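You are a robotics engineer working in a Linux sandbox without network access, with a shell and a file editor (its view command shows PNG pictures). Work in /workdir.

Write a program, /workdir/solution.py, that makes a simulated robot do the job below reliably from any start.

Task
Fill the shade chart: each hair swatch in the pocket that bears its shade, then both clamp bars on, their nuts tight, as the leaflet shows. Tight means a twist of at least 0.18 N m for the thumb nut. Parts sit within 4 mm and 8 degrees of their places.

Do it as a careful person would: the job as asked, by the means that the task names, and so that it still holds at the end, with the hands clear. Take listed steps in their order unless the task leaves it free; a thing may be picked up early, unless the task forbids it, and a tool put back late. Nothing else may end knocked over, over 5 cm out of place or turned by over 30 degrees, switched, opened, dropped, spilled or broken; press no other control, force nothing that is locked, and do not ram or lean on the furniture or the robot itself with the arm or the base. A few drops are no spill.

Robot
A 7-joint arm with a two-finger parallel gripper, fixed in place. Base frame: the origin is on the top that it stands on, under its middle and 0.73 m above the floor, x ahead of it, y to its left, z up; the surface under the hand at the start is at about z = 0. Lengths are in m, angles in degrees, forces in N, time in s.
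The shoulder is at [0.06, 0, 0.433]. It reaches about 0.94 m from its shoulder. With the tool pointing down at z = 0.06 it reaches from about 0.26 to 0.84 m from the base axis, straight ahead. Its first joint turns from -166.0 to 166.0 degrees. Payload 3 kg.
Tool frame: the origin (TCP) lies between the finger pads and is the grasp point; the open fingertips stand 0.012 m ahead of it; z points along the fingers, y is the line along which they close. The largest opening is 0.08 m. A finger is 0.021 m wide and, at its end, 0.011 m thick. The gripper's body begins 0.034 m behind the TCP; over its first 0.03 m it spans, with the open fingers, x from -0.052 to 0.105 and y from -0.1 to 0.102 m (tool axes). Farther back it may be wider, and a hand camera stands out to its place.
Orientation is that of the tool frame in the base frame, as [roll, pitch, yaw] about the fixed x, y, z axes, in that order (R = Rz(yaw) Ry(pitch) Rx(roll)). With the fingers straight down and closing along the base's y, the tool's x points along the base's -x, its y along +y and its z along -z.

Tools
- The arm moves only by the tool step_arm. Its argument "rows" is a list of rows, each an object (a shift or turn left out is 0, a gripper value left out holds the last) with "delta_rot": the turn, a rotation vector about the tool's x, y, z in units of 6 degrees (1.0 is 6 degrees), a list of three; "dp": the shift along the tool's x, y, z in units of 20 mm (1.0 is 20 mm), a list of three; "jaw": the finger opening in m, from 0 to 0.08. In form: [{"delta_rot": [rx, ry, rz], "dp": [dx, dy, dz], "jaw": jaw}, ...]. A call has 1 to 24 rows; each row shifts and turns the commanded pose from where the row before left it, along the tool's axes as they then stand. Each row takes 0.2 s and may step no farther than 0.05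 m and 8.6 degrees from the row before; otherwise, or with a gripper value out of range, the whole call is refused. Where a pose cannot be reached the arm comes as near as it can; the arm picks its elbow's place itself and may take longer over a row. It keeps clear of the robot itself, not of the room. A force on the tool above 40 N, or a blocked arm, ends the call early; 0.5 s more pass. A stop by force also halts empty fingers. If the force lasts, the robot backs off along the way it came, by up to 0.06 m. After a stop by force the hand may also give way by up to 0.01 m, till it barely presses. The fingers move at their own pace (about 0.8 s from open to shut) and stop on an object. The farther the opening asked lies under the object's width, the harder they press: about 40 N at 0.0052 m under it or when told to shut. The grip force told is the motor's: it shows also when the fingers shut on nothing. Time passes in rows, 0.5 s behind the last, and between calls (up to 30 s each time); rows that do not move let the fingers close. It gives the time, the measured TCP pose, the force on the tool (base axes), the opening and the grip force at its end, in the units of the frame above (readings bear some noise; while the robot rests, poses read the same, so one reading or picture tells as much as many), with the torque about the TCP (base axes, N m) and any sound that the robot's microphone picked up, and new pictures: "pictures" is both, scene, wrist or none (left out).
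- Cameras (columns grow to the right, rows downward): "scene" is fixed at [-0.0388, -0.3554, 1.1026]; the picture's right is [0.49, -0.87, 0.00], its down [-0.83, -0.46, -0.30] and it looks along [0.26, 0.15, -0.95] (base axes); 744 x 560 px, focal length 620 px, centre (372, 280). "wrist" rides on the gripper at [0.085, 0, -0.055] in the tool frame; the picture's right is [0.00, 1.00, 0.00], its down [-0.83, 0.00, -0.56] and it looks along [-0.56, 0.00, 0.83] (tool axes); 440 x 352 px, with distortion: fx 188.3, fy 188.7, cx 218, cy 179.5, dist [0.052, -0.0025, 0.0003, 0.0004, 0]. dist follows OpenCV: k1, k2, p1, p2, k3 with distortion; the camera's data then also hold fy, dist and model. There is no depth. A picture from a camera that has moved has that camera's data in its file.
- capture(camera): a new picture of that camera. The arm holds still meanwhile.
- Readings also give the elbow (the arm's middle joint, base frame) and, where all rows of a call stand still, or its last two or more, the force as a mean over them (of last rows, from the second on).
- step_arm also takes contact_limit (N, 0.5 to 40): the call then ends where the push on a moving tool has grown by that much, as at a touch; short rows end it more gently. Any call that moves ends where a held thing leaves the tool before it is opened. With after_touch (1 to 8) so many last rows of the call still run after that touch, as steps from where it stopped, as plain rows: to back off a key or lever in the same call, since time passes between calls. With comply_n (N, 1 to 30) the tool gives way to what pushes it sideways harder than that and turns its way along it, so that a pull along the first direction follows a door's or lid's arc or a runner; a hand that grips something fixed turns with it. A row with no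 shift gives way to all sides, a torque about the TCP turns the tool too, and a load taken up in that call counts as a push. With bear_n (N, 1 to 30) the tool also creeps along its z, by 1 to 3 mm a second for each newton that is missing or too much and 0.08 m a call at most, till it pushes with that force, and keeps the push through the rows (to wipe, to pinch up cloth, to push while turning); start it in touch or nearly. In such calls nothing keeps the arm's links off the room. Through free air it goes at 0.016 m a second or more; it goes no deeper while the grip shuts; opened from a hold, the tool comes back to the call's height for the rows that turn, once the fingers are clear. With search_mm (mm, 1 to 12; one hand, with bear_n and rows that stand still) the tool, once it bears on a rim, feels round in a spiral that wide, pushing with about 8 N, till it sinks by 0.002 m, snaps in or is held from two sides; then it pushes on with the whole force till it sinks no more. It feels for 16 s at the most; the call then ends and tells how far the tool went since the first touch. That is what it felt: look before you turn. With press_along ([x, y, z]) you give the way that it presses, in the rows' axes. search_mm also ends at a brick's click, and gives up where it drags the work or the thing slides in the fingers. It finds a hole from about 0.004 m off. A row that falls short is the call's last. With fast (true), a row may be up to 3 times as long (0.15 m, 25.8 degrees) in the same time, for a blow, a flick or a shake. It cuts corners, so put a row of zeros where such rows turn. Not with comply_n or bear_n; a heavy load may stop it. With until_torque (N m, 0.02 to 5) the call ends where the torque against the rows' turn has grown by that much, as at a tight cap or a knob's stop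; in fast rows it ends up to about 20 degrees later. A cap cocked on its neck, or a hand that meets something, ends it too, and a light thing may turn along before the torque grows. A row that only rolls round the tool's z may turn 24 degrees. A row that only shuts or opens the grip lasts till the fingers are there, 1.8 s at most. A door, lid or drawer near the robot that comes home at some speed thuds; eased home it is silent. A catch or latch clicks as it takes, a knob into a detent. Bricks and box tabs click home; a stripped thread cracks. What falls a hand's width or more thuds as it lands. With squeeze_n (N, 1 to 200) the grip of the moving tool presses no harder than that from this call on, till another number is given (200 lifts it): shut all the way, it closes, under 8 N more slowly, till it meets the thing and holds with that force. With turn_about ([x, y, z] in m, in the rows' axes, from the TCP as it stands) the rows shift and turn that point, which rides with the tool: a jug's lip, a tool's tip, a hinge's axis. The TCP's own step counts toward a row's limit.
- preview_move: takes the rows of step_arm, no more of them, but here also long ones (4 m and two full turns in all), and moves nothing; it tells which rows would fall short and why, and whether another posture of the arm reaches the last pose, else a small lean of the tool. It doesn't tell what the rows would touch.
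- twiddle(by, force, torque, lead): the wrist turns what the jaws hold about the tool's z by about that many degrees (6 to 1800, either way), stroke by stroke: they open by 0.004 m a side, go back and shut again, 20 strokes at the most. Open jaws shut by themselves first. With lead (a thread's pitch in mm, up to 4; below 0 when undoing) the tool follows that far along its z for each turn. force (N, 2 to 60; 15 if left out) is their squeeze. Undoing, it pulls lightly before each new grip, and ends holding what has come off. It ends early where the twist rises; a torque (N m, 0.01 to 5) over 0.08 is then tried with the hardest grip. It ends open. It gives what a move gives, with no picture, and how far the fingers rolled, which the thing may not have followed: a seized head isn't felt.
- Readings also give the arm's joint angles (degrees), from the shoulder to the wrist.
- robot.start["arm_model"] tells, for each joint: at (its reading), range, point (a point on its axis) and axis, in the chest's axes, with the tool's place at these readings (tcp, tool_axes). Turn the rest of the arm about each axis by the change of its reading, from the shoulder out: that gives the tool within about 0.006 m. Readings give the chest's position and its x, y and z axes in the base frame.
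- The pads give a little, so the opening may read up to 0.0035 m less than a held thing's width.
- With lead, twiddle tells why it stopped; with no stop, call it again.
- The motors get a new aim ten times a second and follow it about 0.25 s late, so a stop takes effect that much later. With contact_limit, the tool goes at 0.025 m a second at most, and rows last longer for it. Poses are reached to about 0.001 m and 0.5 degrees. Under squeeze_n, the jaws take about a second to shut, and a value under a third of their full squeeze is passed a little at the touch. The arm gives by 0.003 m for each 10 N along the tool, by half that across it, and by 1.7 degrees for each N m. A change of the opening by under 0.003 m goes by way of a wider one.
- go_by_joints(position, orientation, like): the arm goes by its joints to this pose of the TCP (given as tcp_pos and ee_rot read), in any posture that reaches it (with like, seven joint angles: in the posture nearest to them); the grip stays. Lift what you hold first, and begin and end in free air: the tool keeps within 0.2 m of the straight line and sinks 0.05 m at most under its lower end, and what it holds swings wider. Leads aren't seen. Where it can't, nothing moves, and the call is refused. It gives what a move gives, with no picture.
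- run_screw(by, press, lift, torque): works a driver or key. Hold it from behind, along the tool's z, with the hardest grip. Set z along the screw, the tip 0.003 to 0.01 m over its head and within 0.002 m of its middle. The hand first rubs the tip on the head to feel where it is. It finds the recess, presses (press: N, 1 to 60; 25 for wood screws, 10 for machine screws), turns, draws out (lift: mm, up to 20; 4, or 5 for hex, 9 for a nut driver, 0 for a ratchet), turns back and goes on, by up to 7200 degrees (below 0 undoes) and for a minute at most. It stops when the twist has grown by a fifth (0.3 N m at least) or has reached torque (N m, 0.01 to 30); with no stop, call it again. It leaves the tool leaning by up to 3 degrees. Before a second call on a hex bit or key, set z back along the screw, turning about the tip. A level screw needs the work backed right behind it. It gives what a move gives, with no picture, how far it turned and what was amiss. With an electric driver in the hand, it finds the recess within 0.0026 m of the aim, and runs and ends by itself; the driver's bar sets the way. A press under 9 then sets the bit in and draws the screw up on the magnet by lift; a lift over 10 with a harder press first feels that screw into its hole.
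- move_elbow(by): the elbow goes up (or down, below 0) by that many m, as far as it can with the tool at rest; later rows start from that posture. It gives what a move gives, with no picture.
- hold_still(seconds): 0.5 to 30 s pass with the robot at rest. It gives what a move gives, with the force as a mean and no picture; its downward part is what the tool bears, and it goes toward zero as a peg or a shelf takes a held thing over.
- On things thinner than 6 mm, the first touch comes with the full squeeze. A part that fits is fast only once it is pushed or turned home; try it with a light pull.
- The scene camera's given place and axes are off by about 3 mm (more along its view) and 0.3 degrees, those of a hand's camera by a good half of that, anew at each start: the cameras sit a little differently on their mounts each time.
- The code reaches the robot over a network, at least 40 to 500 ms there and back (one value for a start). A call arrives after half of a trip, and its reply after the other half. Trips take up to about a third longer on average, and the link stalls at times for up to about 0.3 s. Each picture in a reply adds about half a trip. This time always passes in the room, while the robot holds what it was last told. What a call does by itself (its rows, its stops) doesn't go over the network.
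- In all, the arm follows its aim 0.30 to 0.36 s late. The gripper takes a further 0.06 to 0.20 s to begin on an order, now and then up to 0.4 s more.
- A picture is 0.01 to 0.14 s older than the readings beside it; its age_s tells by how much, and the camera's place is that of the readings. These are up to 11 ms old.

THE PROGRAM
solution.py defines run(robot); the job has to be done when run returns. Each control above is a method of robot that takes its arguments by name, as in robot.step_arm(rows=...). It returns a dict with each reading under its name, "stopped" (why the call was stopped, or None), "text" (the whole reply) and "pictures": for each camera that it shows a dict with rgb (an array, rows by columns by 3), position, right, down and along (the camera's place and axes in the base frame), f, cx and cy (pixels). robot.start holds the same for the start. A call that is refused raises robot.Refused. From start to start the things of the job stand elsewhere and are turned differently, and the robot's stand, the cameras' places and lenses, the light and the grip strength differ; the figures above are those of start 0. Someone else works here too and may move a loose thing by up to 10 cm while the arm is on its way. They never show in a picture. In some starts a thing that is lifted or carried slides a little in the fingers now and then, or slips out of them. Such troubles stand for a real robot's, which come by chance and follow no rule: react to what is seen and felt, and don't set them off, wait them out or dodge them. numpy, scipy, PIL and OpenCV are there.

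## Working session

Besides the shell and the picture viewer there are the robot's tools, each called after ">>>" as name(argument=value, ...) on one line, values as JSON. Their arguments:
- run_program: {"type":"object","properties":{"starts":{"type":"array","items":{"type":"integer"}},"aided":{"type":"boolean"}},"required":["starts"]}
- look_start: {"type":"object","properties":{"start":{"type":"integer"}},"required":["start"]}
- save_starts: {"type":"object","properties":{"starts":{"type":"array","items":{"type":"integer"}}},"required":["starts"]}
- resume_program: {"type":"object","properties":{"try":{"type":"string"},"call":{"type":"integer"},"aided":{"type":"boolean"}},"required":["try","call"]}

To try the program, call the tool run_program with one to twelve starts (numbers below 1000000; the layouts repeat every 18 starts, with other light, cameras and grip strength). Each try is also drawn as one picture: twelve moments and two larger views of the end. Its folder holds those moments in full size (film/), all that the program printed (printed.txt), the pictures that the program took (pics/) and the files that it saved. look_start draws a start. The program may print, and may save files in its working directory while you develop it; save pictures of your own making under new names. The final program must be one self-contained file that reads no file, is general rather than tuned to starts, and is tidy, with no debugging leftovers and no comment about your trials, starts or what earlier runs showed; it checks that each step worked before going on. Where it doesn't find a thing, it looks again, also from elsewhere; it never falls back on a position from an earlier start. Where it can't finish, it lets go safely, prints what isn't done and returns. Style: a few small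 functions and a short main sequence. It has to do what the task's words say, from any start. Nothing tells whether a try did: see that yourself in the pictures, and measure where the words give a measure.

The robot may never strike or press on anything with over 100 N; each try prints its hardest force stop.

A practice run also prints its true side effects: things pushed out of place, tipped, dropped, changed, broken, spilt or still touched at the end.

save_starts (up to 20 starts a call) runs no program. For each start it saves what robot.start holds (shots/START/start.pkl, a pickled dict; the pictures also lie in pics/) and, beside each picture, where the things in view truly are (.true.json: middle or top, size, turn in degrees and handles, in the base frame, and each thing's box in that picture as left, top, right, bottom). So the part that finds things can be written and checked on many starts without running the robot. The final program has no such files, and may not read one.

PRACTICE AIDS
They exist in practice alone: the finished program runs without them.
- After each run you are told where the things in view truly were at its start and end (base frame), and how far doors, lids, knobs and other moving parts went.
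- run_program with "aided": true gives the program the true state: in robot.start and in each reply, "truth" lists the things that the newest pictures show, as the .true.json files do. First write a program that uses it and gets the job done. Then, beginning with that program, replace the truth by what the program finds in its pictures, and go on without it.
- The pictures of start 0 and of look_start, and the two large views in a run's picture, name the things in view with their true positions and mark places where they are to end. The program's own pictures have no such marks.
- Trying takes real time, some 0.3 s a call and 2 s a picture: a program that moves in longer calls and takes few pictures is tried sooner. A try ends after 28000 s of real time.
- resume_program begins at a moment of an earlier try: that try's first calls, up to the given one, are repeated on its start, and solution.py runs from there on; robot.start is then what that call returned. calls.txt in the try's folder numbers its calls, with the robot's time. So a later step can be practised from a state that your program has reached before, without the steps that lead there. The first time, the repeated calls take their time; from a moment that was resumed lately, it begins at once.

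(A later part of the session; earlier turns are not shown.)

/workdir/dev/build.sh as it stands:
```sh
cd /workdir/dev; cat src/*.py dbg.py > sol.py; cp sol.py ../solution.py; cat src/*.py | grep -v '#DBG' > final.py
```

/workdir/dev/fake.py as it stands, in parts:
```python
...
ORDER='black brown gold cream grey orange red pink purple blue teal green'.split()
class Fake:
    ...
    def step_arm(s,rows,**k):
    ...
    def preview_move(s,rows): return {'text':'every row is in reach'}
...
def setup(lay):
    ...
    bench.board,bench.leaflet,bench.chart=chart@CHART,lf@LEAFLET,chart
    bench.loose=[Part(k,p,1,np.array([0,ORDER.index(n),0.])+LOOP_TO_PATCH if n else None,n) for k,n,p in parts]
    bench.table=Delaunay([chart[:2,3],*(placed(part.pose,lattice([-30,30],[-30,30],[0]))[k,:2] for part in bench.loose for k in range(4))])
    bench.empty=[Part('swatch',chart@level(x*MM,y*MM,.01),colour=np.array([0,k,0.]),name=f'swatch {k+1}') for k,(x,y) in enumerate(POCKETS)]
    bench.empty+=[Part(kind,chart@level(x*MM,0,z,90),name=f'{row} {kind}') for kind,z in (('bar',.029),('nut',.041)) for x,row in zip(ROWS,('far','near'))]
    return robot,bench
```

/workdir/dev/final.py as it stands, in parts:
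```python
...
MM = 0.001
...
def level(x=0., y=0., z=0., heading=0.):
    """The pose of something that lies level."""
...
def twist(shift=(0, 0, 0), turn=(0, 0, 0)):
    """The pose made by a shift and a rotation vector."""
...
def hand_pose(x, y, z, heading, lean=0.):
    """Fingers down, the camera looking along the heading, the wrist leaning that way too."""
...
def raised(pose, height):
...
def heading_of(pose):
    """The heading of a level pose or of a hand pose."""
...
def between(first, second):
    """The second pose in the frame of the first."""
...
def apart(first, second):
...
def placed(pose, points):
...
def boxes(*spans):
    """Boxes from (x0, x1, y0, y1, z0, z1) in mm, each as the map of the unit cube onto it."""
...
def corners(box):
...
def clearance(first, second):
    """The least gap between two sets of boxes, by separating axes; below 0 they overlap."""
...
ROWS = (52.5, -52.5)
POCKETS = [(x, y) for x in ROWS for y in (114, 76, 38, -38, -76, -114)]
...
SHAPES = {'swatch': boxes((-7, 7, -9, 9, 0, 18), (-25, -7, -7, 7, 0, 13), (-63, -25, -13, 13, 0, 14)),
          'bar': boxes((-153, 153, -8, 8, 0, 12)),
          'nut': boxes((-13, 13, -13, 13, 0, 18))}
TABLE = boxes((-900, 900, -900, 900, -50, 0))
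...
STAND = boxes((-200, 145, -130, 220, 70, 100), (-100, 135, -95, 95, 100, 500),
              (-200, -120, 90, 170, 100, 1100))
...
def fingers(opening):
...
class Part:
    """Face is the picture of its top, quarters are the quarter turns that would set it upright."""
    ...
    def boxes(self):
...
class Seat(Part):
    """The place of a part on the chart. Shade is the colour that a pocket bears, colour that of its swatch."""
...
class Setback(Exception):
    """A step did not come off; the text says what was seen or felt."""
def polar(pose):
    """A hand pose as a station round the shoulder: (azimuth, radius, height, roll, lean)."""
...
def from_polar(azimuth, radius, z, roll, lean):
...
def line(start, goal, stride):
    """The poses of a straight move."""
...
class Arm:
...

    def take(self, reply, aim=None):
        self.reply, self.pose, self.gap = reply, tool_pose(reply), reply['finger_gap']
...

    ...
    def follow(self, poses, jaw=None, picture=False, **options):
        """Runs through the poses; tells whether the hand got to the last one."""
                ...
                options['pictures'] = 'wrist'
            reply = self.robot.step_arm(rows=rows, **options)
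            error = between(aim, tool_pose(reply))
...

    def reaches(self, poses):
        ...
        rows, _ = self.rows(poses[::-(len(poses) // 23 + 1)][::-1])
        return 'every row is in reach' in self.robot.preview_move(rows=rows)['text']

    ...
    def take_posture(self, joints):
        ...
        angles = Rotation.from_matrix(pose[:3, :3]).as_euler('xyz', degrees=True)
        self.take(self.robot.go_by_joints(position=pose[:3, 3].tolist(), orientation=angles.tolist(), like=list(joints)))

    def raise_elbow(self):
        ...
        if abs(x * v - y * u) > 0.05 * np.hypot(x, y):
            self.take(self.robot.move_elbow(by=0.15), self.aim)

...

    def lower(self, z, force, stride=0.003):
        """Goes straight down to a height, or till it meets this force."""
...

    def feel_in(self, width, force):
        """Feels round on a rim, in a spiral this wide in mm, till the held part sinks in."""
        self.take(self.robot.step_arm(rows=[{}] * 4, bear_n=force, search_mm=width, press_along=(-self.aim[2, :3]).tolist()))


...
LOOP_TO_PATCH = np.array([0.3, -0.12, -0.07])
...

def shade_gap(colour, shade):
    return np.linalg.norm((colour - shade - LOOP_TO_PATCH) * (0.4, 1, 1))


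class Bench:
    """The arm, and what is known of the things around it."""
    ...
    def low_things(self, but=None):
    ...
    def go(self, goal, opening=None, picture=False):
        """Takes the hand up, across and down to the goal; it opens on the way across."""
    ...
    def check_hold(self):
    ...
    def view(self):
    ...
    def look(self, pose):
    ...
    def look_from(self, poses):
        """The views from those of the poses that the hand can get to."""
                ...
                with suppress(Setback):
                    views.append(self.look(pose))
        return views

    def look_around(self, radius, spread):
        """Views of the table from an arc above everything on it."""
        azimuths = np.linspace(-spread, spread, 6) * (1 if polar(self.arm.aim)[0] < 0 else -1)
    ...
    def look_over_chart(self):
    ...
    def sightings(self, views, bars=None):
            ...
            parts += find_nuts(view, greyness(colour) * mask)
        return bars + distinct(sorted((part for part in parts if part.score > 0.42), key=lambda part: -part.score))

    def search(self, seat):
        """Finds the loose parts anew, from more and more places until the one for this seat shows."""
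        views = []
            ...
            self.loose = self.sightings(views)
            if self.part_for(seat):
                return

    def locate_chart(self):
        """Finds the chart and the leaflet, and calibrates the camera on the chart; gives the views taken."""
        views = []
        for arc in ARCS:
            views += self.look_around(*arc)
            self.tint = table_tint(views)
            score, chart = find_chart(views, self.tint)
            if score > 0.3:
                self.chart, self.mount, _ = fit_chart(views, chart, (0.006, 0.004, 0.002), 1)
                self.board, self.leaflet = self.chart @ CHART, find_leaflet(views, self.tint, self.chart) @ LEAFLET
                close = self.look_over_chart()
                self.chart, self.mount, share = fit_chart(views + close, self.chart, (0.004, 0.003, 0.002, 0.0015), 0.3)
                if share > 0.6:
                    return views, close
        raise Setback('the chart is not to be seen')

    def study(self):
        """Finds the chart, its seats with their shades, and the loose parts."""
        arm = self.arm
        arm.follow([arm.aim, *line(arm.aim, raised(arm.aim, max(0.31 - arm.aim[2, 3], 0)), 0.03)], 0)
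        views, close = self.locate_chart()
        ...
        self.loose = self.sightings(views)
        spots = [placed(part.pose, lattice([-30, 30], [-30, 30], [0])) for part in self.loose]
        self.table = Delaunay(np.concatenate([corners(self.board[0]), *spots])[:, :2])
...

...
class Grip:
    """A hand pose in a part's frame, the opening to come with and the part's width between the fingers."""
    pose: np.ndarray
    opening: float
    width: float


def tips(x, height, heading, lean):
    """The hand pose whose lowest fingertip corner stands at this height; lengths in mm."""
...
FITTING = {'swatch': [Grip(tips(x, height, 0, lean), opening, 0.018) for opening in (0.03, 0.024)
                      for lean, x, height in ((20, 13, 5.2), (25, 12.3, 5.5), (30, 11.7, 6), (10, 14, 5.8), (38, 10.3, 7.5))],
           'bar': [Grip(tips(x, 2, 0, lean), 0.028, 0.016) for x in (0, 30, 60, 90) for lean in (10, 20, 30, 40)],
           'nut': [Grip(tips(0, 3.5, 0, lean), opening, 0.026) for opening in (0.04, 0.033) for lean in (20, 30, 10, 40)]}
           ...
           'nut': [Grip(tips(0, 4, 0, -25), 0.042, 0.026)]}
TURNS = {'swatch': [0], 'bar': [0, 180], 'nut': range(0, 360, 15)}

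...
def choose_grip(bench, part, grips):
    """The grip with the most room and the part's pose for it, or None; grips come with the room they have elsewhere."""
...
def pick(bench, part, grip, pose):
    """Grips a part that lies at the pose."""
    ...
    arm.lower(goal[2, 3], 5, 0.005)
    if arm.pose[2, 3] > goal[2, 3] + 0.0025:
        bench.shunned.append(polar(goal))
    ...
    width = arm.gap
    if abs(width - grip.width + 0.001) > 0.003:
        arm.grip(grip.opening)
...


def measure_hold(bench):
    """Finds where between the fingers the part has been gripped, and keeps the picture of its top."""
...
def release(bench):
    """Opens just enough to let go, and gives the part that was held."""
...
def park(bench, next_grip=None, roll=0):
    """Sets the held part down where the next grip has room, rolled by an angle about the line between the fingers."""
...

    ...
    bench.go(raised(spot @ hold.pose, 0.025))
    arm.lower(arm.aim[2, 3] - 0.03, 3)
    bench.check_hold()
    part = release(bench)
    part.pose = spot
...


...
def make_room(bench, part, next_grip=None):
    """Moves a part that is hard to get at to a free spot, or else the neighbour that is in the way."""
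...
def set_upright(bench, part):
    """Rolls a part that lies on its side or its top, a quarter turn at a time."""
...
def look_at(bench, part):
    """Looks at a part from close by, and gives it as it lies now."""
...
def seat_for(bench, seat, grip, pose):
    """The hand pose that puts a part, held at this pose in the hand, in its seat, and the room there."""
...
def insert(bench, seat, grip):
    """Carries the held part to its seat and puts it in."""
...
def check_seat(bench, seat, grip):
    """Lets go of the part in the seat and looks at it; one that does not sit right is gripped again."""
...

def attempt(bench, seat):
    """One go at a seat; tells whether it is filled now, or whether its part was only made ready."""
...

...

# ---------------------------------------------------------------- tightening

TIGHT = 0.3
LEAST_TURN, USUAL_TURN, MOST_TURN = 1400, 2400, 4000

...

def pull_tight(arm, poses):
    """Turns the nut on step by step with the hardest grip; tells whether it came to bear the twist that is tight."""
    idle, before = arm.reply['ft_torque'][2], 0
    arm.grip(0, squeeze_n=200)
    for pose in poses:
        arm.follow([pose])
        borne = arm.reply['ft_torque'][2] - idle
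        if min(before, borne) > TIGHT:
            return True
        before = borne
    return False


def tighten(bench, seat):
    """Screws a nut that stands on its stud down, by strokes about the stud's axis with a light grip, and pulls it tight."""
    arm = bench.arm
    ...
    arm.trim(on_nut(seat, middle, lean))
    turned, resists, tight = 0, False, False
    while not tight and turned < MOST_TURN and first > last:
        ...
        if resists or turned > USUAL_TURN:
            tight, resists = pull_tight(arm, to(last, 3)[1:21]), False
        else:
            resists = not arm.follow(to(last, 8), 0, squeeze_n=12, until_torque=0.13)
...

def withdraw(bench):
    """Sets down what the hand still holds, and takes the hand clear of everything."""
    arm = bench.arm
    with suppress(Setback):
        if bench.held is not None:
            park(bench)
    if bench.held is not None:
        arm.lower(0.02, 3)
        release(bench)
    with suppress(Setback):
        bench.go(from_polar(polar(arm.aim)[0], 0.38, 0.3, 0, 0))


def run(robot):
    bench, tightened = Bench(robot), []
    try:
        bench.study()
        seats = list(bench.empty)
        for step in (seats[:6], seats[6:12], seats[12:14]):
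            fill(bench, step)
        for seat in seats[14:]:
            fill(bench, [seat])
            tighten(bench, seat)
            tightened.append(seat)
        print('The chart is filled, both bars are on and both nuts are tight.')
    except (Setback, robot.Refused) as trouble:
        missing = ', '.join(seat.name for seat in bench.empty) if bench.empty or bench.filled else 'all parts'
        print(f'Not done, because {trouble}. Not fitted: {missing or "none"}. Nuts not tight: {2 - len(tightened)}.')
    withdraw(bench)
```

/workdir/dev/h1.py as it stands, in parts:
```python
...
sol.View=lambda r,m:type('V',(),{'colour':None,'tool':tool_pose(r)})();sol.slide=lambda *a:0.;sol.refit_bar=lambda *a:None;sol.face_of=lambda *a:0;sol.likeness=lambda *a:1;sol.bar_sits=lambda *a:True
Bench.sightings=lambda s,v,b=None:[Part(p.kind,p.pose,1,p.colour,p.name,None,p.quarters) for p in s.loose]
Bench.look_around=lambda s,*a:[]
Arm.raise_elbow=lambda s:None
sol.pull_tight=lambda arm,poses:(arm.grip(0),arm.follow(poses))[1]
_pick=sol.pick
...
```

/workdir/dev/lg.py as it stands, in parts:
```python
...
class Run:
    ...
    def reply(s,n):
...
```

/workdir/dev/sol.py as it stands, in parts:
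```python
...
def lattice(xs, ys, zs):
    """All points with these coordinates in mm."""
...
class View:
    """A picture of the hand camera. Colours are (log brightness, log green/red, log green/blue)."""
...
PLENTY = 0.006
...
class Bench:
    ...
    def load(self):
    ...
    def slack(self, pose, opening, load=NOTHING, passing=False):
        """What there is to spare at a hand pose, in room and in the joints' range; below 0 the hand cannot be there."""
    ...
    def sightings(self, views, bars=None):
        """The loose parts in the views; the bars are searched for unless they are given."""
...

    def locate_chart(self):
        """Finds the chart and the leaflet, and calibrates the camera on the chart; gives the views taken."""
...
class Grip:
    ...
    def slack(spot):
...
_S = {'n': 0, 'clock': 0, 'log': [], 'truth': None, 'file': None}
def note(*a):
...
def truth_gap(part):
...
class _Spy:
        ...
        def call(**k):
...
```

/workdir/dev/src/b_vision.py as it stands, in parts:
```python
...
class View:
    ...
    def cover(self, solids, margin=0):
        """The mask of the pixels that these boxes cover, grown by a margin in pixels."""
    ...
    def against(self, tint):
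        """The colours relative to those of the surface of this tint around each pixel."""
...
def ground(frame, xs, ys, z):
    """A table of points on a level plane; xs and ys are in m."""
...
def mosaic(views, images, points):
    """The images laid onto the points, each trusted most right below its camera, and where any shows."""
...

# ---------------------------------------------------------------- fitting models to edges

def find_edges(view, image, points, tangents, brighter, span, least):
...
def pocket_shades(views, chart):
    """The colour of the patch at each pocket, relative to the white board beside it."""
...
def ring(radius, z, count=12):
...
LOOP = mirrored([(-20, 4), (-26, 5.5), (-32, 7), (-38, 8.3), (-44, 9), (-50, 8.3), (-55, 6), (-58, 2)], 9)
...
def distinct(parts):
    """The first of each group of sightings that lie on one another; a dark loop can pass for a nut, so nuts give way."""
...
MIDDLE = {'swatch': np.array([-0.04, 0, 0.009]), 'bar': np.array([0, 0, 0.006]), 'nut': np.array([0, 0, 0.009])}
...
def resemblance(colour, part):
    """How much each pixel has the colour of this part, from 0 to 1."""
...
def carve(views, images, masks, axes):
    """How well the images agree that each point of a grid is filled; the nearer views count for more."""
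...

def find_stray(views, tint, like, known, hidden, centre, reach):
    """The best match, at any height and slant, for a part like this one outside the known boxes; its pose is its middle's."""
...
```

```bash
cd /workdir/dev; cp -r src src_021; python - <<'EOF'
import re
def sub(f, a, b, n=1):
    s = open(f).read()
    assert s.count(a) >= 1, (f, a)
    assert n == 0 or s.count(a) == n, (f, a, s.count(a))
    open(f, 'w').write(s.replace(a, b))

# ---- vision
f = 'src/b_vision.py'
s = open(f).read()
i = s.index('def find_stray')
s = s[:i] + '''def find_stray(views, tint, like, known, hidden, area):
    """The best match, at any height and slant, for a part like this one over an area and outside the known boxes."""
    cell = max(np.ptp(area.points, axis=0).max() / 260, 0.002)
    corner = np.array([*area.min_bound, 0.001])
    axes = [np.arange(low, high, cell) for low, high in zip(corner, (*area.max_bound, 0.07))]
    volume = carve(views, [resemblance(view.against(tint), like) for view in views],
                   [view.free * (1 - view.cover(hidden)) for view in views], axes)
    volume[area.find_simplex(ground(level(), *axes[:2], 0)[..., :2]) < 0] = 0
    cells = np.argwhere(volume > 0.05)
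    for box in known:
        volume[tuple(cells[np.abs(placed(np.linalg.inv(box), corner + cell * cells)).max(1) < 1].T)] = 0
    blurred = gaussian_filter(volume, 0.007 / cell)
    peaks = np.argwhere(blurred == maximum_filter(blurred, 9))
    peaks = peaks[np.argsort(-blurred[tuple(peaks.T)])[:4]]
    score, place = max((fit_volume(volume, cell, like.kind, peak) for peak in peaks), key=lambda fit: fit[0])
    middle = level(*corner + cell * place[:3], place[5]) @ twist(turn=(0, place[4] * (like.kind != 'nut'), 0))
    return Part(like.kind, middle @ level(*-MIDDLE[like.kind]), score, like.colour)


def loop_shows(views, tint, seat):
    """The share of a seated swatch's loop that shows in its colour."""
    images = [resemblance(view.against(tint), seat) for view in views]
    return mosaic(views, images, placed(seat.pose, LOOP)[None])[0].mean()
'''
open(f, 'w').write(s)

# ---- motion: refusals are setbacks
f = 'src/c_motion.py'
sub(f, '''    def take(self, reply, aim=None):''', '''    def call(self, control, **arguments):
        try:
            return getattr(self.robot, control)(**arguments)
        except self.robot.Refused as refusal:
            raise Setback(f'the robot refused a move: {refusal}') from refusal

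    def take(self, reply, aim=None):''')
sub(f, "reply = self.robot.step_arm(rows=rows, **options)", "reply = self.call('step_arm', rows=rows, **options)")
sub(f, "self.robot.preview_move(rows=rows)['text']", "self.call('preview_move', rows=rows)['text']")
sub(f, "self.robot.go_by_joints(position=", "self.call('go_by_joints', position=")
sub(f, "self.robot.move_elbow(by=0.15)", "self.call('move_elbow', by=0.15)")
sub(f, "self.robot.step_arm(rows=[{}] * 4, bear_n", "self.call('step_arm', rows=[{}] * 4, bear_n")
sub(f, "def lower(self, z, force, stride=0.003):", "def lower(self, z, force, stride=0.002):")

# ---- bench
f = 'src/d_bench.py'
sub(f, '''                    views.append(self.look(pose))
        return views
''', '''                    views.append(self.look(pose))
        if not views:
            raise Setback('the hand gets to no place to look from')
        return views
''')
sub(f, '''        return bars + distinct(sorted((part for part in parts if part.score > 0.42), key=lambda part: -part.score))
''', '''        parts = bars + distinct(sorted((part for part in parts if part.score > 0.42), key=lambda part: -part.score))
        return [part for part in parts if clearance(part.boxes(), self.board) > -0.004]
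''')
sub(f, '''        """Finds the loose parts anew, from more and more places until the one for this seat shows."""''',
 '''        """Finds the loose parts anew, from more and more places until the one for this seat shows; gives the views."""''')
sub(f, '''            if self.part_for(seat):
                return

''', '''            if self.part_for(seat):
                break
        return views

    def find_fallen(self, seat, views):
        """The seat's part, however it lies: it is searched for everywhere, and then from close by."""
        def search(area):
            known = np.concatenate([self.low_things(), self.leaflet, STAND])
            return find_stray(views, self.tint, seat, known, np.concatenate([self.leaflet, STAND]), area)
        views += self.look_over_chart()
        stray = search(self.table)
        x, y, _ = placed(stray.pose, MIDDLE[seat.kind])
        note('stray', seat.name, stray.score, x * 1e3, y * 1e3, heading_of(stray.pose), truth_gap(stray))  #DBG
        azimuth = polar(hand_pose(x, y, 0, 0))[0]
        views += self.look_from(level(x, y, 0, azimuth + roll) @ hand_pose(0.04, 0, z, 0, 15)
                                for roll, z in ((-50, 0.11), (0, 0.2), (0, 0.11), (50, 0.11)))
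        stray = search(around(corners(box) for box in stray.boxes()))
        note('stray', seat.name, stray.score, stray.pose[:3, 3] * 1e3, heading_of(stray.pose), truth_gap(stray))  #DBG
        if stray.score < 0.4:
            raise Setback('it is nowhere to be seen')
        return stray

''')
s = open(f).read()
i = s.index("        spots = [placed(part.pose")
s = s[:i] + '''        self.table = around([corners(self.board[0]), *(part.pose[None, :3, 3] for part in self.loose)])
        shades = pocket_shades(views + close, self.chart)
        self.empty = [Seat('swatch', self.chart @ level(x * MM, y * MM, 0.01), name=f'swatch {k + 1}', shade=shade)
                      for k, ((x, y), shade) in enumerate(zip(POCKETS, shades + LOOP_TO_PATCH))]
        for seat in self.empty:
            seat.colour = self.part_for(seat).colour if self.part_for(seat) else seat.shade
        self.empty += [Seat(kind, self.chart @ level(x * MM, 0, z, 90), name=f'{row} {kind}')
                       for kind, z in (('bar', 0.029), ('nut', 0.041)) for x, row in zip(ROWS, ('far', 'near'))]

    def part_for(self, seat):
        """The loose part that falls to a seat when all are shared out, or None."""
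        parts, seats = ([thing for thing in things if thing.kind == seat.kind] for things in (self.loose, self.empty))
        gaps = np.reshape([mismatch(part, other) for part in parts for other in seats], (len(parts), len(seats)))
        for i, j in zip(*linear_sum_assignment(np.minimum(gaps, 0.6) ** 2)):
            if seats[j] is seat and gaps[i, j] < 0.5:
                return parts[i]
        return None
'''
s = s.replace('''def shade_gap(colour, shade):
    return np.linalg.norm((colour - shade - LOOP_TO_PATCH) * (0.4, 1, 1))
''', '''def mismatch(part, seat):
    """How badly a part suits a seat: a swatch by its shade, the others by how far off they lie."""
    if seat.kind == 'swatch':
        return np.linalg.norm((part.colour - seat.shade) * (0.4, 1, 1))
    return 0.3 * apart(part.pose, seat.pose)


def around(groups):
    """The area that groups of points span on the table, with a margin."""
    return Delaunay((np.concatenate(list(groups))[:, None] + ring(40, 0, 8)).reshape(-1, 3)[:, :2])
''')
open(f, 'w').write(s)

# ---- job
f = 'src/e_job.py'
sub(f, '''    """A hand pose in a part's frame, the opening to come with and the part's width between the fingers."""
    pose: np.ndarray
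    opening: float
    width: float
''', '''    """A hand pose in a part's frame, the opening to come with, the part's width there and how far it may be off."""
    pose: np.ndarray
    opening: float
    width: float
    play: float = 0.003
''')
sub(f, '''TURNS = {''', '''FETCHING = {kind: [Grip(tips(x, height, heading, lean), opening, 0.021, 0.011)
                   for x in places for height in heights for lean in LEANS for heading in (0, 180) for opening in openings]
            for kind, places, heights, openings in (('swatch', (-42, -35, 0), (2, 5, 8), (0.04, 0.034)),
                                                    ('bar', (0, 30, -30, 60, -60, 90, -90), (1, 4), (0.032,)),
                                                    ('nut', (0,), (2, 5, 8), (0.042, 0.036)))}
TURNS = {''')
sub(f, "if arm.pose[2, 3] > goal[2, 3] + 0.0025:", "if arm.pose[2, 3] > goal[2, 3] + 0.001 + grip.play / 2:")
sub(f, "if abs(width - grip.width + 0.001) > 0.003:", "if abs(width - grip.width + 0.001) > grip.play:")
sub(f, '''    arm.lower(arm.aim[2, 3] - 0.03, 3)
    bench.check_hold()
''', '''    arm.lower(arm.aim[2, 3] - clearance(arm.aim @ fingers(arm.gap), TABLE), 3)
    bench.check_hold()
''')
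sub(f, '''# ---------------------------------------------------------------- fitting
''', '''def topple(bench, bar):
    """Pushes over a bar that stands on its side between the fingers."""
    arm = bench.arm
    start = bar.pose @ tips(between(bar.pose, arm.aim)[0, 3] / MM, 11, heading_of(between(bar.pose, arm.aim)), polar(arm.aim)[4])
    arm.follow(line(arm.aim, start, 0.005), 0.026)
    arm.follow(line(arm.aim, raised(start @ level(y=0.022), 0.004), 0.002))


def fetch(bench, stray):
    """Brings a part that has fallen askew or onto something to a free spot on the table."""
    grips = ((grip, 5 * clearance(stray.pose @ grip.pose @ fingers(grip.opening), TABLE)) for grip in FETCHING[stray.kind])
    found = choose_grip(bench, stray, grips)
    if not found:
        raise Setback('there is no room for the fingers where it has fallen')
    grip, pose = found
    note('fetch', FETCHING[stray.kind].index(grip), grip.pose[:3, 3] * 1e3, polar(pose @ grip.pose))  #DBG
    bench.loose.append(stray)
    pick(bench, stray, grip, pose)
    bench.held.pose, width = np.linalg.inv(grip.pose), bench.arm.gap
    part = park(bench)
    if part.kind == 'bar' and width < 0.013:
        topple(bench, part)


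def recover(bench, seat):
    """Frees the hand and finds the loose parts anew. A part that doesn't show, or keeps failing, is fetched."""
    doubted = seat.setbacks % 2 == 0
    for _ in range(4):
        try:
            if bench.held is not None:
                park(bench)
            views, part = bench.search(seat), bench.part_for(seat)
            if part and not doubted:
                return
            doubted, bench.loose = False, [other for other in bench.loose if other is not part]
            fetch(bench, bench.find_fallen(seat, views))
        except Setback as setback:
            print(f'{seat.name}: {setback}')
            note('SETBACK in recover', seat.name, setback)  #DBG


# ---------------------------------------------------------------- fitting
''')
s = open(f).read()
i, j = s.index('def attempt'), s.index('# ---------------------------------------------------------------- tightening')
s = s[:i] + '''def make_ready(bench, seat):
    """Looks at the seat's part and clears what hinders; gives it with the grip for fitting it and its pose for that."""
    for _ in range(5):
        if bench.held is not None:
            park(bench)
        if bench.part_for(seat) is None:
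            raise Setback('it is not to be seen')
        part = look_at(bench, bench.part_for(seat))
        if seat.kind == 'swatch' and part is not bench.part_for(seat):
            continue
        if part.quarters:
            set_upright(bench, part)
            continue
        grips = ((grip, seat_for(bench, seat, grip, np.linalg.inv(grip.pose))[1]) for grip in FITTING[part.kind])
        found = choose_grip(bench, part, grips)
        if found:
            note('grip', FITTING[part.kind].index(found[0]), polar(found[0].pose)[4], found[0].pose[0, 3], found[0].opening)  #DBG
            return part, *found
        make_room(bench, part)
    raise Setback('it cannot be brought to lie ready')


def fit(bench, seat):
    part, grip, pose = make_ready(bench, seat)
    pick(bench, part, grip, pose)
    measure_hold(bench)
    insert(bench, seat, grip)
    if seat.kind == 'nut':
        release(bench)
    else:
        check_seat(bench, seat, grip)
    bench.empty.remove(seat)
    bench.filled.append(seat)


def fill(bench, seats):
    """Brings the right parts to those of the seats that are empty. After a setback, a seat waits for the others."""
    waiting = [seat for seat in seats if seat in bench.empty]
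    while waiting:
        seat = waiting.pop(0)
        note('=====', seat.name)  #DBG
        try:
            fit(bench, seat)
        except Setback as setback:
            print(f'{seat.name}: {setback}')
            note('SETBACK', seat.name, setback)  #DBG
            seat.setbacks += 1
            if seat.setbacks > 7:
                raise Setback(f'{seat.name} could not be fitted') from setback
            recover(bench, seat)
            waiting.append(seat)


def fill_pockets(bench, seats):
    """Fills the far row and then the near one, and looks whether every swatch is still in its pocket."""
    for _ in range(3):
        fill(bench, seats[:6])
        fill(bench, seats[6:])
        views = bench.look_over_chart()
        note('loops', [round(float(loop_shows(views, bench.tint, seat)), 2) for seat in seats])  #DBG
        gone = [seat for seat in seats if loop_shows(views, bench.tint, seat) < 0.3]
        if not gone:
            return
        bench.filled, bench.empty = [seat for seat in seats if seat not in gone], gone + bench.empty
    raise Setback('the swatches do not stay in their pockets')


''' + s[j:]
s = s.replace("TIGHT = 0.3\n", "TIGHT, FIRM = 0.22, 0.3\n")
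i, j = s.index('def pull_tight'), s.index('def tighten')
s = s[:i] + '''def pull_tight(arm, poses):
    """Turns the nut on step by step with the hardest grip, till it is firm; gives the most twist borne twice running."""
    idle, before, most = arm.reply['ft_torque'][2], 0, 0
    arm.grip(0, squeeze_n=200)
    for pose in poses:
        arm.follow([pose])
        borne = arm.reply['ft_torque'][2] - idle
        note('twist', round(borne, 2))  #DBG
        before, most = borne, max(most, min(before, borne))
        if most > FIRM:
            break
    return most


''' + s[j:]
s = s.replace("turned, resists, tight = 0, False, False", "turned, resists, tight, twists = 0, False, False, []")
s = s.replace('''            tight, resists = pull_tight(arm, to(last, 3)[1:21]), False
''', '''            twists.append(pull_tight(arm, to(last, 3)[1:21]))
            resists, tight = twists[-1] > TIGHT, twists[-1] > FIRM or sum(borne > TIGHT for borne in twists) >= 3
''')
i = s.index('def withdraw')
s = s[:i] + '''def withdraw(bench):
    """Sets down what the hand still holds, and takes the hand clear of everything."""
    arm = bench.arm
    with suppress(Setback):
        if bench.held is not None:
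            park(bench)
    with suppress(Setback):
        if bench.held is not None:
            arm.lower(0.015, 3)
            release(bench)
        bench.go(from_polar(polar(arm.aim)[0], 0.38, 0.3, 0, 0))


def run(robot):
    bench, tight = Bench(robot), 0
    try:
        bench.study()
        pockets, bars, studs = ([seat for seat in bench.empty if seat.kind == kind] for kind in SHAPES)
        fill_pockets(bench, pockets)
        fill(bench, bars)
        for stud in studs:
            fill(bench, [stud])
            tighten(bench, stud)
            tight += 1
        print('The chart is filled, both bars are on and both nuts are tight.')
    except Setback as trouble:
        missing = ', '.join(seat.name for seat in bench.empty) if bench.empty or bench.filled else 'all parts'
        print(f'Not done, because {trouble}. Not fitted: {missing or "none"}. Nuts not tight: {2 - tight}.')
    withdraw(bench)
'''
open(f, 'w').write(s)
EOF
sh build.sh; python -c "import sol"; python -m pyflakes final.py 2>&1 | head; wc -l final.py; head -60 ../runs/020_start34/log.txt | cut -c1-160; grep -n "twist\|stroke" ../runs/020_start34/log.txt | tail -70 | cut -c1-80 | awk '{printf "%s %s %s %s| ", $(NF-3),$(NF-2),$(NF-1),$NF}'
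```

```text
python3.13: No module named pyflakes
1489 final.py
[   2    2.0] go 0 17 2 [-80.     0.42   0.31   0.    25.  ]
[   5    8.1] go 0 8 2 [-48.     0.42   0.31   0.    25.  ]
[   7   11.2] go 0 8 2 [-16.     0.42   0.31   0.    25.  ]
[   9   14.3] go 0 8 2 [16.    0.42  0.31  0.   25.  ]
[  11   17.5] go 0 8 2 [48.    0.42  0.31  0.   25.  ]
[  13   20.7] go 0 8 2 [80.    0.42  0.31  0.   25.  ]
[  15   23.8] go 0 12 2 [34.36  0.33  0.17  0.38 20.  ]
[  17   29.4] go 0 14 2 [50.84  0.28  0.1  73.91 15.  ]
[  19   33.8] go 0 14 2 [ 46.72   0.33   0.09 -11.98  15.  ]
[  21   38.2] go 0 5 2 [34.24  0.25  0.09  0.5  15.  ]
[  23   40.8] go 0 5 2 [22.02  0.33  0.09 12.72 15.  ]
[  25   43.4] go 0 14 2 [ 17.8    0.28   0.1  -73.06  15.  ]
[  26   47.9] chart [283.83 152.1 ] 34.5817 0.9032 6
[  26   47.9] ===== swatch 1
[  27   47.9] go 0 32 3 [67.78  0.48  0.12 87.6  -0.  ]
[  30   73.0] seen swatch [260.15 432.35] 42.25 0.8334 ('black hair swatch', array([ 0.2, -2.9]), np.float64(1.3))
[  30   73.0] ===== swatch 1
[  31   73.0] go 0 33 4 [-8.36  0.59  0.1  65.86 15.  ]
[  33   84.6] seen swatch [ 621.7  -119.05] 54.25 0.6442 ('grey hair swatch', array([0.4, 2.1]), np.float64(-2.7))
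[  33   84.6] ===== swatch 1
[  34   84.6] go 0 36 4 [67.56  0.48  0.12 87.6  -0.  ]
[  37   98.0] seen swatch [260.18 432.7 ] 42.0 0.8349 ('black hair swatch', array([ 0.4, -2.6]), np.float64(1.0))
[  37   98.0] move swatch 20 True
[  38   98.0] go 0 18 3 [ 65.17   0.48   0.04 -23.17  -0.  ]
[  43  111.9] gripped 0.0169
[  44  111.9] go 4 7 2 [75.    0.45  0.05  0.    0.1 ]
[  47  122.6] ===== swatch 1
[  48  122.6] go 3 4 2 [75.    0.49  0.1   0.   15.  ]
[  49  125.4] seen swatch [175.41 435.66] 77.125 0.9649 ('black hair swatch', array([0.4, 1. ]), np.float64(2.1))
[  49  125.4] grip 0 20.0 0.013 0.03
[  50  125.4] go 0 3 2 [75.22  0.46  0.04  1.91 20.  ]
[  55  135.0] gripped 0.017
[  55  135.0] slide 1.1 ('black hair swatch', array([0.3, 0.1]), np.float64(2.2))
[  56  135.0] go 4 8 2 [ 53.09   0.35   0.05 -18.51  20.  ]
[  57  139.7] carried 0.0171 0.9815 0.9815
[  60  145.3] lowered [0.62 0.29 0.1 ] [0.3, -0.4, 0.6]
[  62  146.7] go 3 3 2 [ 53.11   0.35   0.09 -18.34  20.1 ]
[  63  149.5] sits 0.9247 0.9247
[  63  149.5] ===== swatch 2
[  64  149.5] go 0 27 4 [-1.29  0.51  0.1   7.29 15.  ]
[  67  160.1] seen swatch [526.1  -14.87] 6.375 0.9465 ('brown hair swatch', array([0.3, 0.2]), np.float64(0.4))
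[  67  160.1] grip 3 10.0 0.014 0.03
[  68  160.1] go 0 3 2 [-1.59  0.48  0.04  7.96 10.  ]
[  73  171.5] gripped 0.0172
[  73  171.5] slide -0.4 ('brown hair swatch', array([ 0.2, -0. ]), np.float64(1.2))
[  74  171.5] go 4 13 2 [ 46.98   0.35   0.05 -12.4    9.9 ]
[  75  177.2] carried 0.0172 0.9654 0.9654
[  78  182.5] lowered [ 0.8   0.24 -0.2 ] [0.9, -0.2, 0.6]
[  80  184.2] go 3 3 2 [ 46.98   0.35   0.09 -12.4    9.9 ]
[  81  186.9] sits 0.8926 0.8926
[  81  186.9] ===== swatch 3
[  82  186.9] go 0 11 2 [103.85   0.34   0.1  -74.1   15.  ]
[  83  190.8] seen swatch [-55.68 309.42] 28.125 0.8969 ('gold hair swatch', array([-0.2, -0.5]), np.float64(-1.9))
[  83  190.8] move swatch 14 True
[  84  190.8] go 0 14 2 [115.36   0.33   0.04   2.77  30.  ]
[  89  204.4] gripped 0.0691
[  90  204.4] go 4 5 2 [112.13   0.34   0.04  25.87  30.  ]
[  93  217.3] ===== swatch 3
[  94  217.3] go 4 14 2 [102.65   0.37   0.1  -54.65  15.  ]
[  96  222.5] go 0 10 2 [108.     0.41   0.1    0.    30.  ]
437 936.2] twist -0.08| 438 937.3] twist 0.22| 439 938.3] twist 0.32| 440 939.4] twist 0.34| 2295 False True 0.0251| 75 False False 0.0253| 150 False False 0.0257| 225 False False 0.0267| 300 False False 0.0248| 375 False False 0.0263| 450 False False 0.0263| 525 False False 0.0248| 600 False False 0.0262| 675 False False 0.0265| 750 False False 0.0248| 825 False False 0.0264| 900 False False 0.0258| 975 False False 0.0249| 1050 False False 0.0261| 1125 False False 0.0261| 1200 False False 0.0247| 1275 False False 0.0261| 1350 False False 0.0262| 1425 False False 0.0245| 1500 False False 0.026| 1575 False False 0.026| 1650 False False 0.0247| 1725 False False 0.0261| 1800 False False 0.0258| 1875 False False 0.0251| 1950 False False 0.0263| 2025 False False 0.0248| 2100 False False 0.0259|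 2175 False False 0.0258| 2184 True False 0.0249| 522 1165.1] twist -0.03| 523 1166.2] twist 0.07| 524 1167.3] twist 0.1| 525 1168.4] twist 0.12| 526 1169.5] twist 0.15| 527 1170.6] twist 0.13| 528 1171.6] twist 0.2| 529 1172.8] twist 0.15| 530 1173.8] twist 0.18| 531 1174.9] twist 0.27| 532 1176.1] twist 0.34| 533 1177.1] twist 0.3| 534 1178.1] twist 0.19| 535 1179.2] twist 0.21| 536 1180.3] twist 0.25| 537 1181.4] twist 0.16| 538 1182.5] twist 0.09| 539 1183.6] twist 0.12| 540 1184.7] twist 0.1| 541 1185.8] twist 0.06| 2244 False False 0.0258| 2247 True False 0.0264| 546 1195.1] twist 0.2| 547 1196.1] twist 0.17| 548 1198.1] twist 0.06| 549 1199.2] twist 0.12| 550 1200.2] twist 0.11| 551 1201.3] twist 0.05| 552 1202.5] twist 0.0| 553 1203.7] twist 0.0| 554 1204.8] twist 0.11| 555 1206.0] twist 0.27| 556 1207.0] twist 0.35| 557 1208.2] twist 0.3| 2283 False True 0.025| 
```

```bash
cd /workdir/dev; cat > x11.py <<'EOF'


_insert = insert
def insert(bench, seat, grip):
    """lets some parts fall on or near the chart, to try the recovery"""
    rng = _S.setdefault('rng', np.random.default_rng(int(abs(bench.chart[0, 3]) * 1e7)))
    arm = bench.arm
    if seat.setbacks == 0 and rng.random() < {'swatch': .3, 'bar': .5, 'nut': .5}[seat.kind]:
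        for k in range(80):
            goal = bench.chart @ hand_pose(rng.uniform(-.08, .13), rng.choice([-1, 1]) * rng.uniform(.02, .19), rng.uniform(.085, .11), rng.uniform(-50, 50), 20)
            if bench.slack(goal, .03, bench.load(), True) >= PLENTY: break
        bench.go(goal)
        arm.grip(arm.gap + .02); arm.grip(0, picture=True)
        note('DROP', seat.name, between(bench.chart, goal)[:3, 3] * 1e3)
        bench.check_hold()
    _insert(bench, seat, grip)
_recover = recover
def recover(bench, seat):
    note('RECOVER', seat.name, seat.setbacks)
    _recover(bench, seat)
    note('RECOVERED', seat.name, bench.part_for(seat) and (bench.part_for(seat).quarters, truth_gap(bench.part_for(seat))))
EOF
cat sol.py x11.py > ../solution.py; python - <<'EOF'
import sys; sys.path.insert(0,'/workdir/dev')
import time
from lg import *
from sol import *
import sol
R=Run('021_start24');B=R.bench;fs=list(R.files)
b=Bench.__new__(Bench);b.__dict__.update(B);b.filled=[]
V=[View(R.reply(n),B['mount']) for n in fs[:12]]
b.loose=b.sightings(V[:6]);print(len(b.loose))
b.table=around([corners(b.board[0]), *(part.pose[None, :3, 3] for part in b.loose)])
print(b.table.min_bound,b.table.max_bound)
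for p in b.loose[:4]:
    t=time.time()
    known=np.concatenate([b.low_things(but=p),b.leaflet,STAND])
    s=find_stray(V,b.tint,p,known,np.concatenate([b.leaflet,STAND]),b.table)
    print(p.kind,s.score,between(p.pose,s.pose)[:3,3]*1e3,time.time()-t)
    s=find_stray(V,b.tint,p,known,np.concatenate([b.leaflet,STAND]),around(corners(x) for x in s.boxes()))
    print(p.kind,s.score,between(p.pose,s.pose)[:3,3]*1e3,time.time()-t)
# loop_shows on complete charts
for name in ['020_start19','020_start20','020_start21','020_start22','020_start23','020_start24','020_start26','020_start34']:
    R=Run(name);B=R.bench;fs=list(R.files)
    b=Bench.__new__(Bench);b.__dict__.update(B);b.filled=[]
    V=[View(R.reply(n),B['mount']) for n in fs[:12]]
    b.loose=b.sightings(V[:6]);sh=pocket_shades(V,b.chart)
    b.empty=[Seat('swatch', b.chart @ level(x * MM, y * MM, 0.01), name=f'swatch {k + 1}', shade=shade) for k, ((x, y), shade) in enumerate(zip(POCKETS, sh + LOOP_TO_PATCH))]
    for seat in b.empty: seat.colour = b.part_for(seat).colour if b.part_for(seat) else seat.shade
    L=open(R.dir+'/log.txt').read().split('\n')
    k=[int(l[1:5]) for l in L if '===== far bar' in l]
    print(name,len(b.loose),'empty',[round(float(loop_shows(V[6:],b.tint,s)),2) for s in b.empty])
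    if not k: continue
    VV=[View(R.reply(n),B['mount']) for n in [n for n in fs if n<=k[0]][-6:]]
    print('    full',[round(float(loop_shows(VV,b.tint,s)),2) for s in b.empty])
EOF
```

```text
16
[ 0.02 -0.5 ] [0.59 0.4 ]
bar 0.9083168875577341 [-0.53  0.67  3.59] 4.79746150970459
bar 0.926288151773654 [-0.36  0.64  3.91] 8.552699565887451
bar 0.9248613214791909 [-1.02 -0.2   4.92] 4.961347818374634
bar 0.9462532059955491 [-0.18 -1.22  4.87] 8.393839359283447
swatch 0.5116883534165781 [ 145.55 -451.79   -3.19] 3.9196584224700928
swatch 0.5364027861697966 [ 144.68 -452.02   -5.97] 6.3232362270355225
swatch 0.5833137030046799 [  4.48 -21.15  68.32] 3.903654098510742
swatch 0.7448306789254018 [-58.47  -0.99  -3.08] 5.931737661361694Traceback (most recent call last):
  File "<stdin>", line 24, in <module>
  File "/workdir/dev/sol.py", line 997, in sightings
    bars = find_bars(views, [pinkness(colour) * mask for colour, mask in zip(colours, masks)], (0.3, 0), 0.4)
  File "/workdir/dev/sol.py", line 523, in find_bars
    score, pose = max(matches, key=lambda match: match[0])
                  ~~~^^^^^^^^^^^^^^^^^^^^^^^^^^^^^^^^^^^^^
  File "/workdir/dev/sol.py", line 302, in match_level
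    image, _ = mosaic(views, images, ground(level(*centre), span, span, z))
               ~~~~~~^^^^^^^^^^^^^^^^^^^^^^^^^^^^^^^^^^^^^^^^^^^^^^^^^^^^^^
  File "/workdir/dev/sol.py", line 263, in mosaic
    return (total / weights).astype(np.float32), weights > 1e-4
           ^^^^^^^^^^^^^^^^^^^^^^^^
AttributeError: 'float' object has no attribute 'astype'
```

```bash
cd /workdir/dev; ls ../runs/020_start19 ../runs/021_start24; ls ../runs/020_start19/pics | head -3; ls ../runs/020_start19/pics | wc -l;  ls ../runs/021_start24/pics | wc -l; for d in ../runs/01[5-9]*; do echo $d $(ls $d/pics | wc -l); done; df -h /workdir | tail -1; cat > q10.py <<'EOF'
import sys; sys.path.insert(0,'/workdir/dev')
import time
from lg import *
from sol import *
import sol
R=Run(sys.argv[1]);B=R.bench;fs=list(R.files)
b=Bench.__new__(Bench);b.__dict__.update(B);b.filled=[]
V=[View(R.reply(n),B['mount']) for n in fs[:12]]
b.loose=b.sightings(V[:6]);print(len(b.loose))
b.table=around([corners(b.board[0]), *(part.pose[None, :3, 3] for part in b.loose)])
for p in b.loose[2:]:
    known=np.concatenate([b.low_things(but=p),b.leaflet,STAND])
    s=find_stray(V,b.tint,p,known,np.concatenate([b.leaflet,STAND]),b.table)
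    m=lambda s: between(p.pose@level(*MIDDLE[p.kind]),s.pose@level(*MIDDLE[p.kind]))
    print(p.kind,p.colour,p.pose[:2,3],round(s.score,2),m(s)[:3,3]*1e3,round(heading_of(m(s))),s.pose[:3,3])
EOF
python q10.py 021_start24
```

```text
../runs/020_start19:
calls.txt
film.png
log.pkl
log.txt
printed.txt
solution.py

../runs/021_start24:
calls.txt
drops.pkl
film
film.png
log.pkl
log.txt
pics
printed.txt
solution.py
0
226
../runs/015_start0 0
../runs/015_start1 0
../runs/015_start16 0
../runs/015_start8 0
../runs/016_start1 0
../runs/017_start0 0
../runs/017_start16 0
../runs/017_start3 0
../runs/017_start8 0
../runs/018_start0 0
../runs/019_start0 0
../runs/019_start3 0
../runs/019_start4 0
../runs/019_start9 0
/dev/vda        252G  1.9G   80G   3% /
16
swatch [-0.36  0.72 -0.12] [0.18 0.36] 0.51 [ 188.89 -428.09   21.09] -98 [ 0.26 -0.1  -0.  ]
swatch [-0.36  0.24  0.71] [ 0.06 -0.29] 0.58 [11.94 -9.24 37.4 ] -20 [ 0.07 -0.3   0.07]
swatch [-0.91 -0.17 -0.07] [0.5  0.21] 0.54 [-0.61 -0.21 -3.05] 6 [ 0.5   0.21 -0.  ]
swatch [-0.22 -0.4   0.38] [0.23 0.3 ] 0.84 [-0.59 -0.06 -0.05] 3 [0.23 0.3  0.  ]
swatch [-0.79 -0.3   0.01] [ 0.31 -0.29] 0.57 [-1.33 -0.72  3.04] 0 [ 0.31 -0.29  0.  ]
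swatch [ 0.2  -0.19  0.12] [ 0.17 -0.27] 0.68 [-1.38  0.73  2.48] -2 [ 0.17 -0.27  0.  ]
swatch [-0.1  -0.12 -0.14] [ 0.43 -0.44] 0.92 [-0.09 -0.07  0.32] -2 [ 0.43 -0.44 -0.  ]
swatch [-0.59 -0.96 -0.1 ] [ 0.22 -0.46] 0.78 [ 1.06  0.57 -1.24] -2 [ 0.22 -0.46 -0.01]
swatch [-0.5  -0.45 -0.71] [ 0.29 -0.39] 0.84 [-0.33  0.04 -0.58] 1 [ 0.29 -0.39  0.  ]
swatch [ 0.02 -0.69 -0.42] [0.31 0.26] 0.87 [-0.53  0.12 -1.08] -2 [ 0.31  0.26 -0.  ]
swatch [-0.58  0.17 -0.69] [0.51 0.29] 0.85 [-0.32 -0.47 -0.06] -2 [0.51 0.29 0.  ]
swatch [-0.46 -0.78  0.35] [0.42 0.27] 0.77 [-0.53 -1.23 -2.16] 6 [ 0.42  0.27 -0.01]
nut None [ 0.37 -0.35] 0.94 [ 0.66 -0.15  3.15] 118 [ 0.37 -0.35  0.  ]
nut None [0.55 0.26] 0.93 [-0.29  0.97  4.36] 136 [0.55 0.26 0.  ]ls: cannot access '../runs/020_start19/pics': No such file or directory
ls: cannot access '../runs/020_start19/pics': No such file or directory
ls: cannot access '../runs/015_start0/pics': No such file or directory
ls: cannot access '../runs/015_start1/pics': No such file or directory
ls: cannot access '../runs/015_start16/pics': No such file or directory
ls: cannot access '../runs/015_start8/pics': No such file or directory
ls: cannot access '../runs/016_start1/pics': No such file or directory
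ls: cannot access '../runs/017_start0/pics': No such file or directory
ls: cannot access '../runs/017_start16/pics': No such file or directory
ls: cannot access '../runs/017_start3/pics': No such file or directory
ls: cannot access '../runs/017_start8/pics': No such file or directory
ls: cannot access '../runs/018_start0/pics': No such file or directory
ls: cannot access '../runs/019_start0/pics': No such file or directory
ls: cannot access '../runs/019_start3/pics': No such file or directory
ls: cannot access '../runs/019_start4/pics': No such file or directory
ls: cannot access '../runs/019_start9/pics': No such file or directory
```

```bash
cd /workdir/dev; python - <<'EOF'
f='src/d_bench.py'
s=open(f).read()
i,j=s.index("        views += self.look_over_chart()\n        stray"),s.index("    def locate_chart")
s=s[:i]+'''        views += self.look_over_chart()
        for _ in range(3):
            stray = search(self.table)
            x, y, _ = placed(stray.pose, MIDDLE[seat.kind])
            note('stray', seat.name, stray.score, stray.pose[:3, 3] * 1e3, heading_of(stray.pose), truth_gap(stray))  #DBG
            azimuth = polar(hand_pose(x, y, 0, 0))[0]
            views += self.look_from(level(x, y, 0, azimuth + roll) @ hand_pose(0.04, 0, z, 0, 15)
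                                    for roll, z in ((-50, 0.11), (0, 0.2), (0, 0.11), (50, 0.11)))
            stray = search(around(corners(box) for box in stray.boxes()))
            note('stray', seat.name, stray.score, stray.pose[:3, 3] * 1e3, heading_of(stray.pose), truth_gap(stray))  #DBG
            if stray.score > 0.45:
                return stray
        raise Setback('it is nowhere to be seen')

'''+s[j:]
open(f,'w').write(s)
f='fake.py'
s=open(f).read()
s=s.replace("np.array([0,ORDER.index(n),0.])+LOOP_TO_PATCH if n else None,n)","np.array([0,ORDER.index(n),0.]) if n else None)")
s=s.replace("bench.table=Delaunay([chart[:2,3],*(placed(part.pose,lattice([-30,30],[-30,30],[0]))[k,:2] for part in bench.loose for k in range(4))])","bench.table=around([corners(bench.board[0]), *(part.pose[None, :3, 3] for part in bench.loose)])")
s=s.replace("[Part('swatch',chart@level(x*MM,y*MM,.01),colour=","[Seat('swatch',chart@level(x*MM,y*MM,.01),shade=").replace("[Part(kind,chart@","[Seat(kind,chart@")
open(f,'w').write(s)
f='h1.py'
s=open(f).read()
s=s.replace("p.colour,p.name,None,p.quarters","p.colour,None,p.quarters").replace("sol.pull_tight=lambda arm,poses:(arm.grip(0),arm.follow(poses))[1]","sol.pull_tight=lambda arm,poses:(arm.grip(0),arm.follow(poses),.35)[2]\nBench.unwind=lambda s:ev.append('UNWIND')")
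open(f,'w').write(s)
EOF
sh build.sh; cat sol.py x11.py > ../solution.py; (timeout 500 python h1.py 0 10 16 > h_a.txt 2>&1 &) ; timeout 500 python h1.py 3 6 2>&1 | tail; sleep 20; cat h_a.txt
```

```text
3 ms0 ms0 ms11 (0,180) (20,130) | 11 2453 36
6 ms25 (0,180) (30,160) | 10 2340 33
0 mb7 ms15 ms29 (0,180) (20,130) | 9 2467 33
10 ms20 ms39 ms0 ms11 (0,180) (20,125) | 11 2580 42
```

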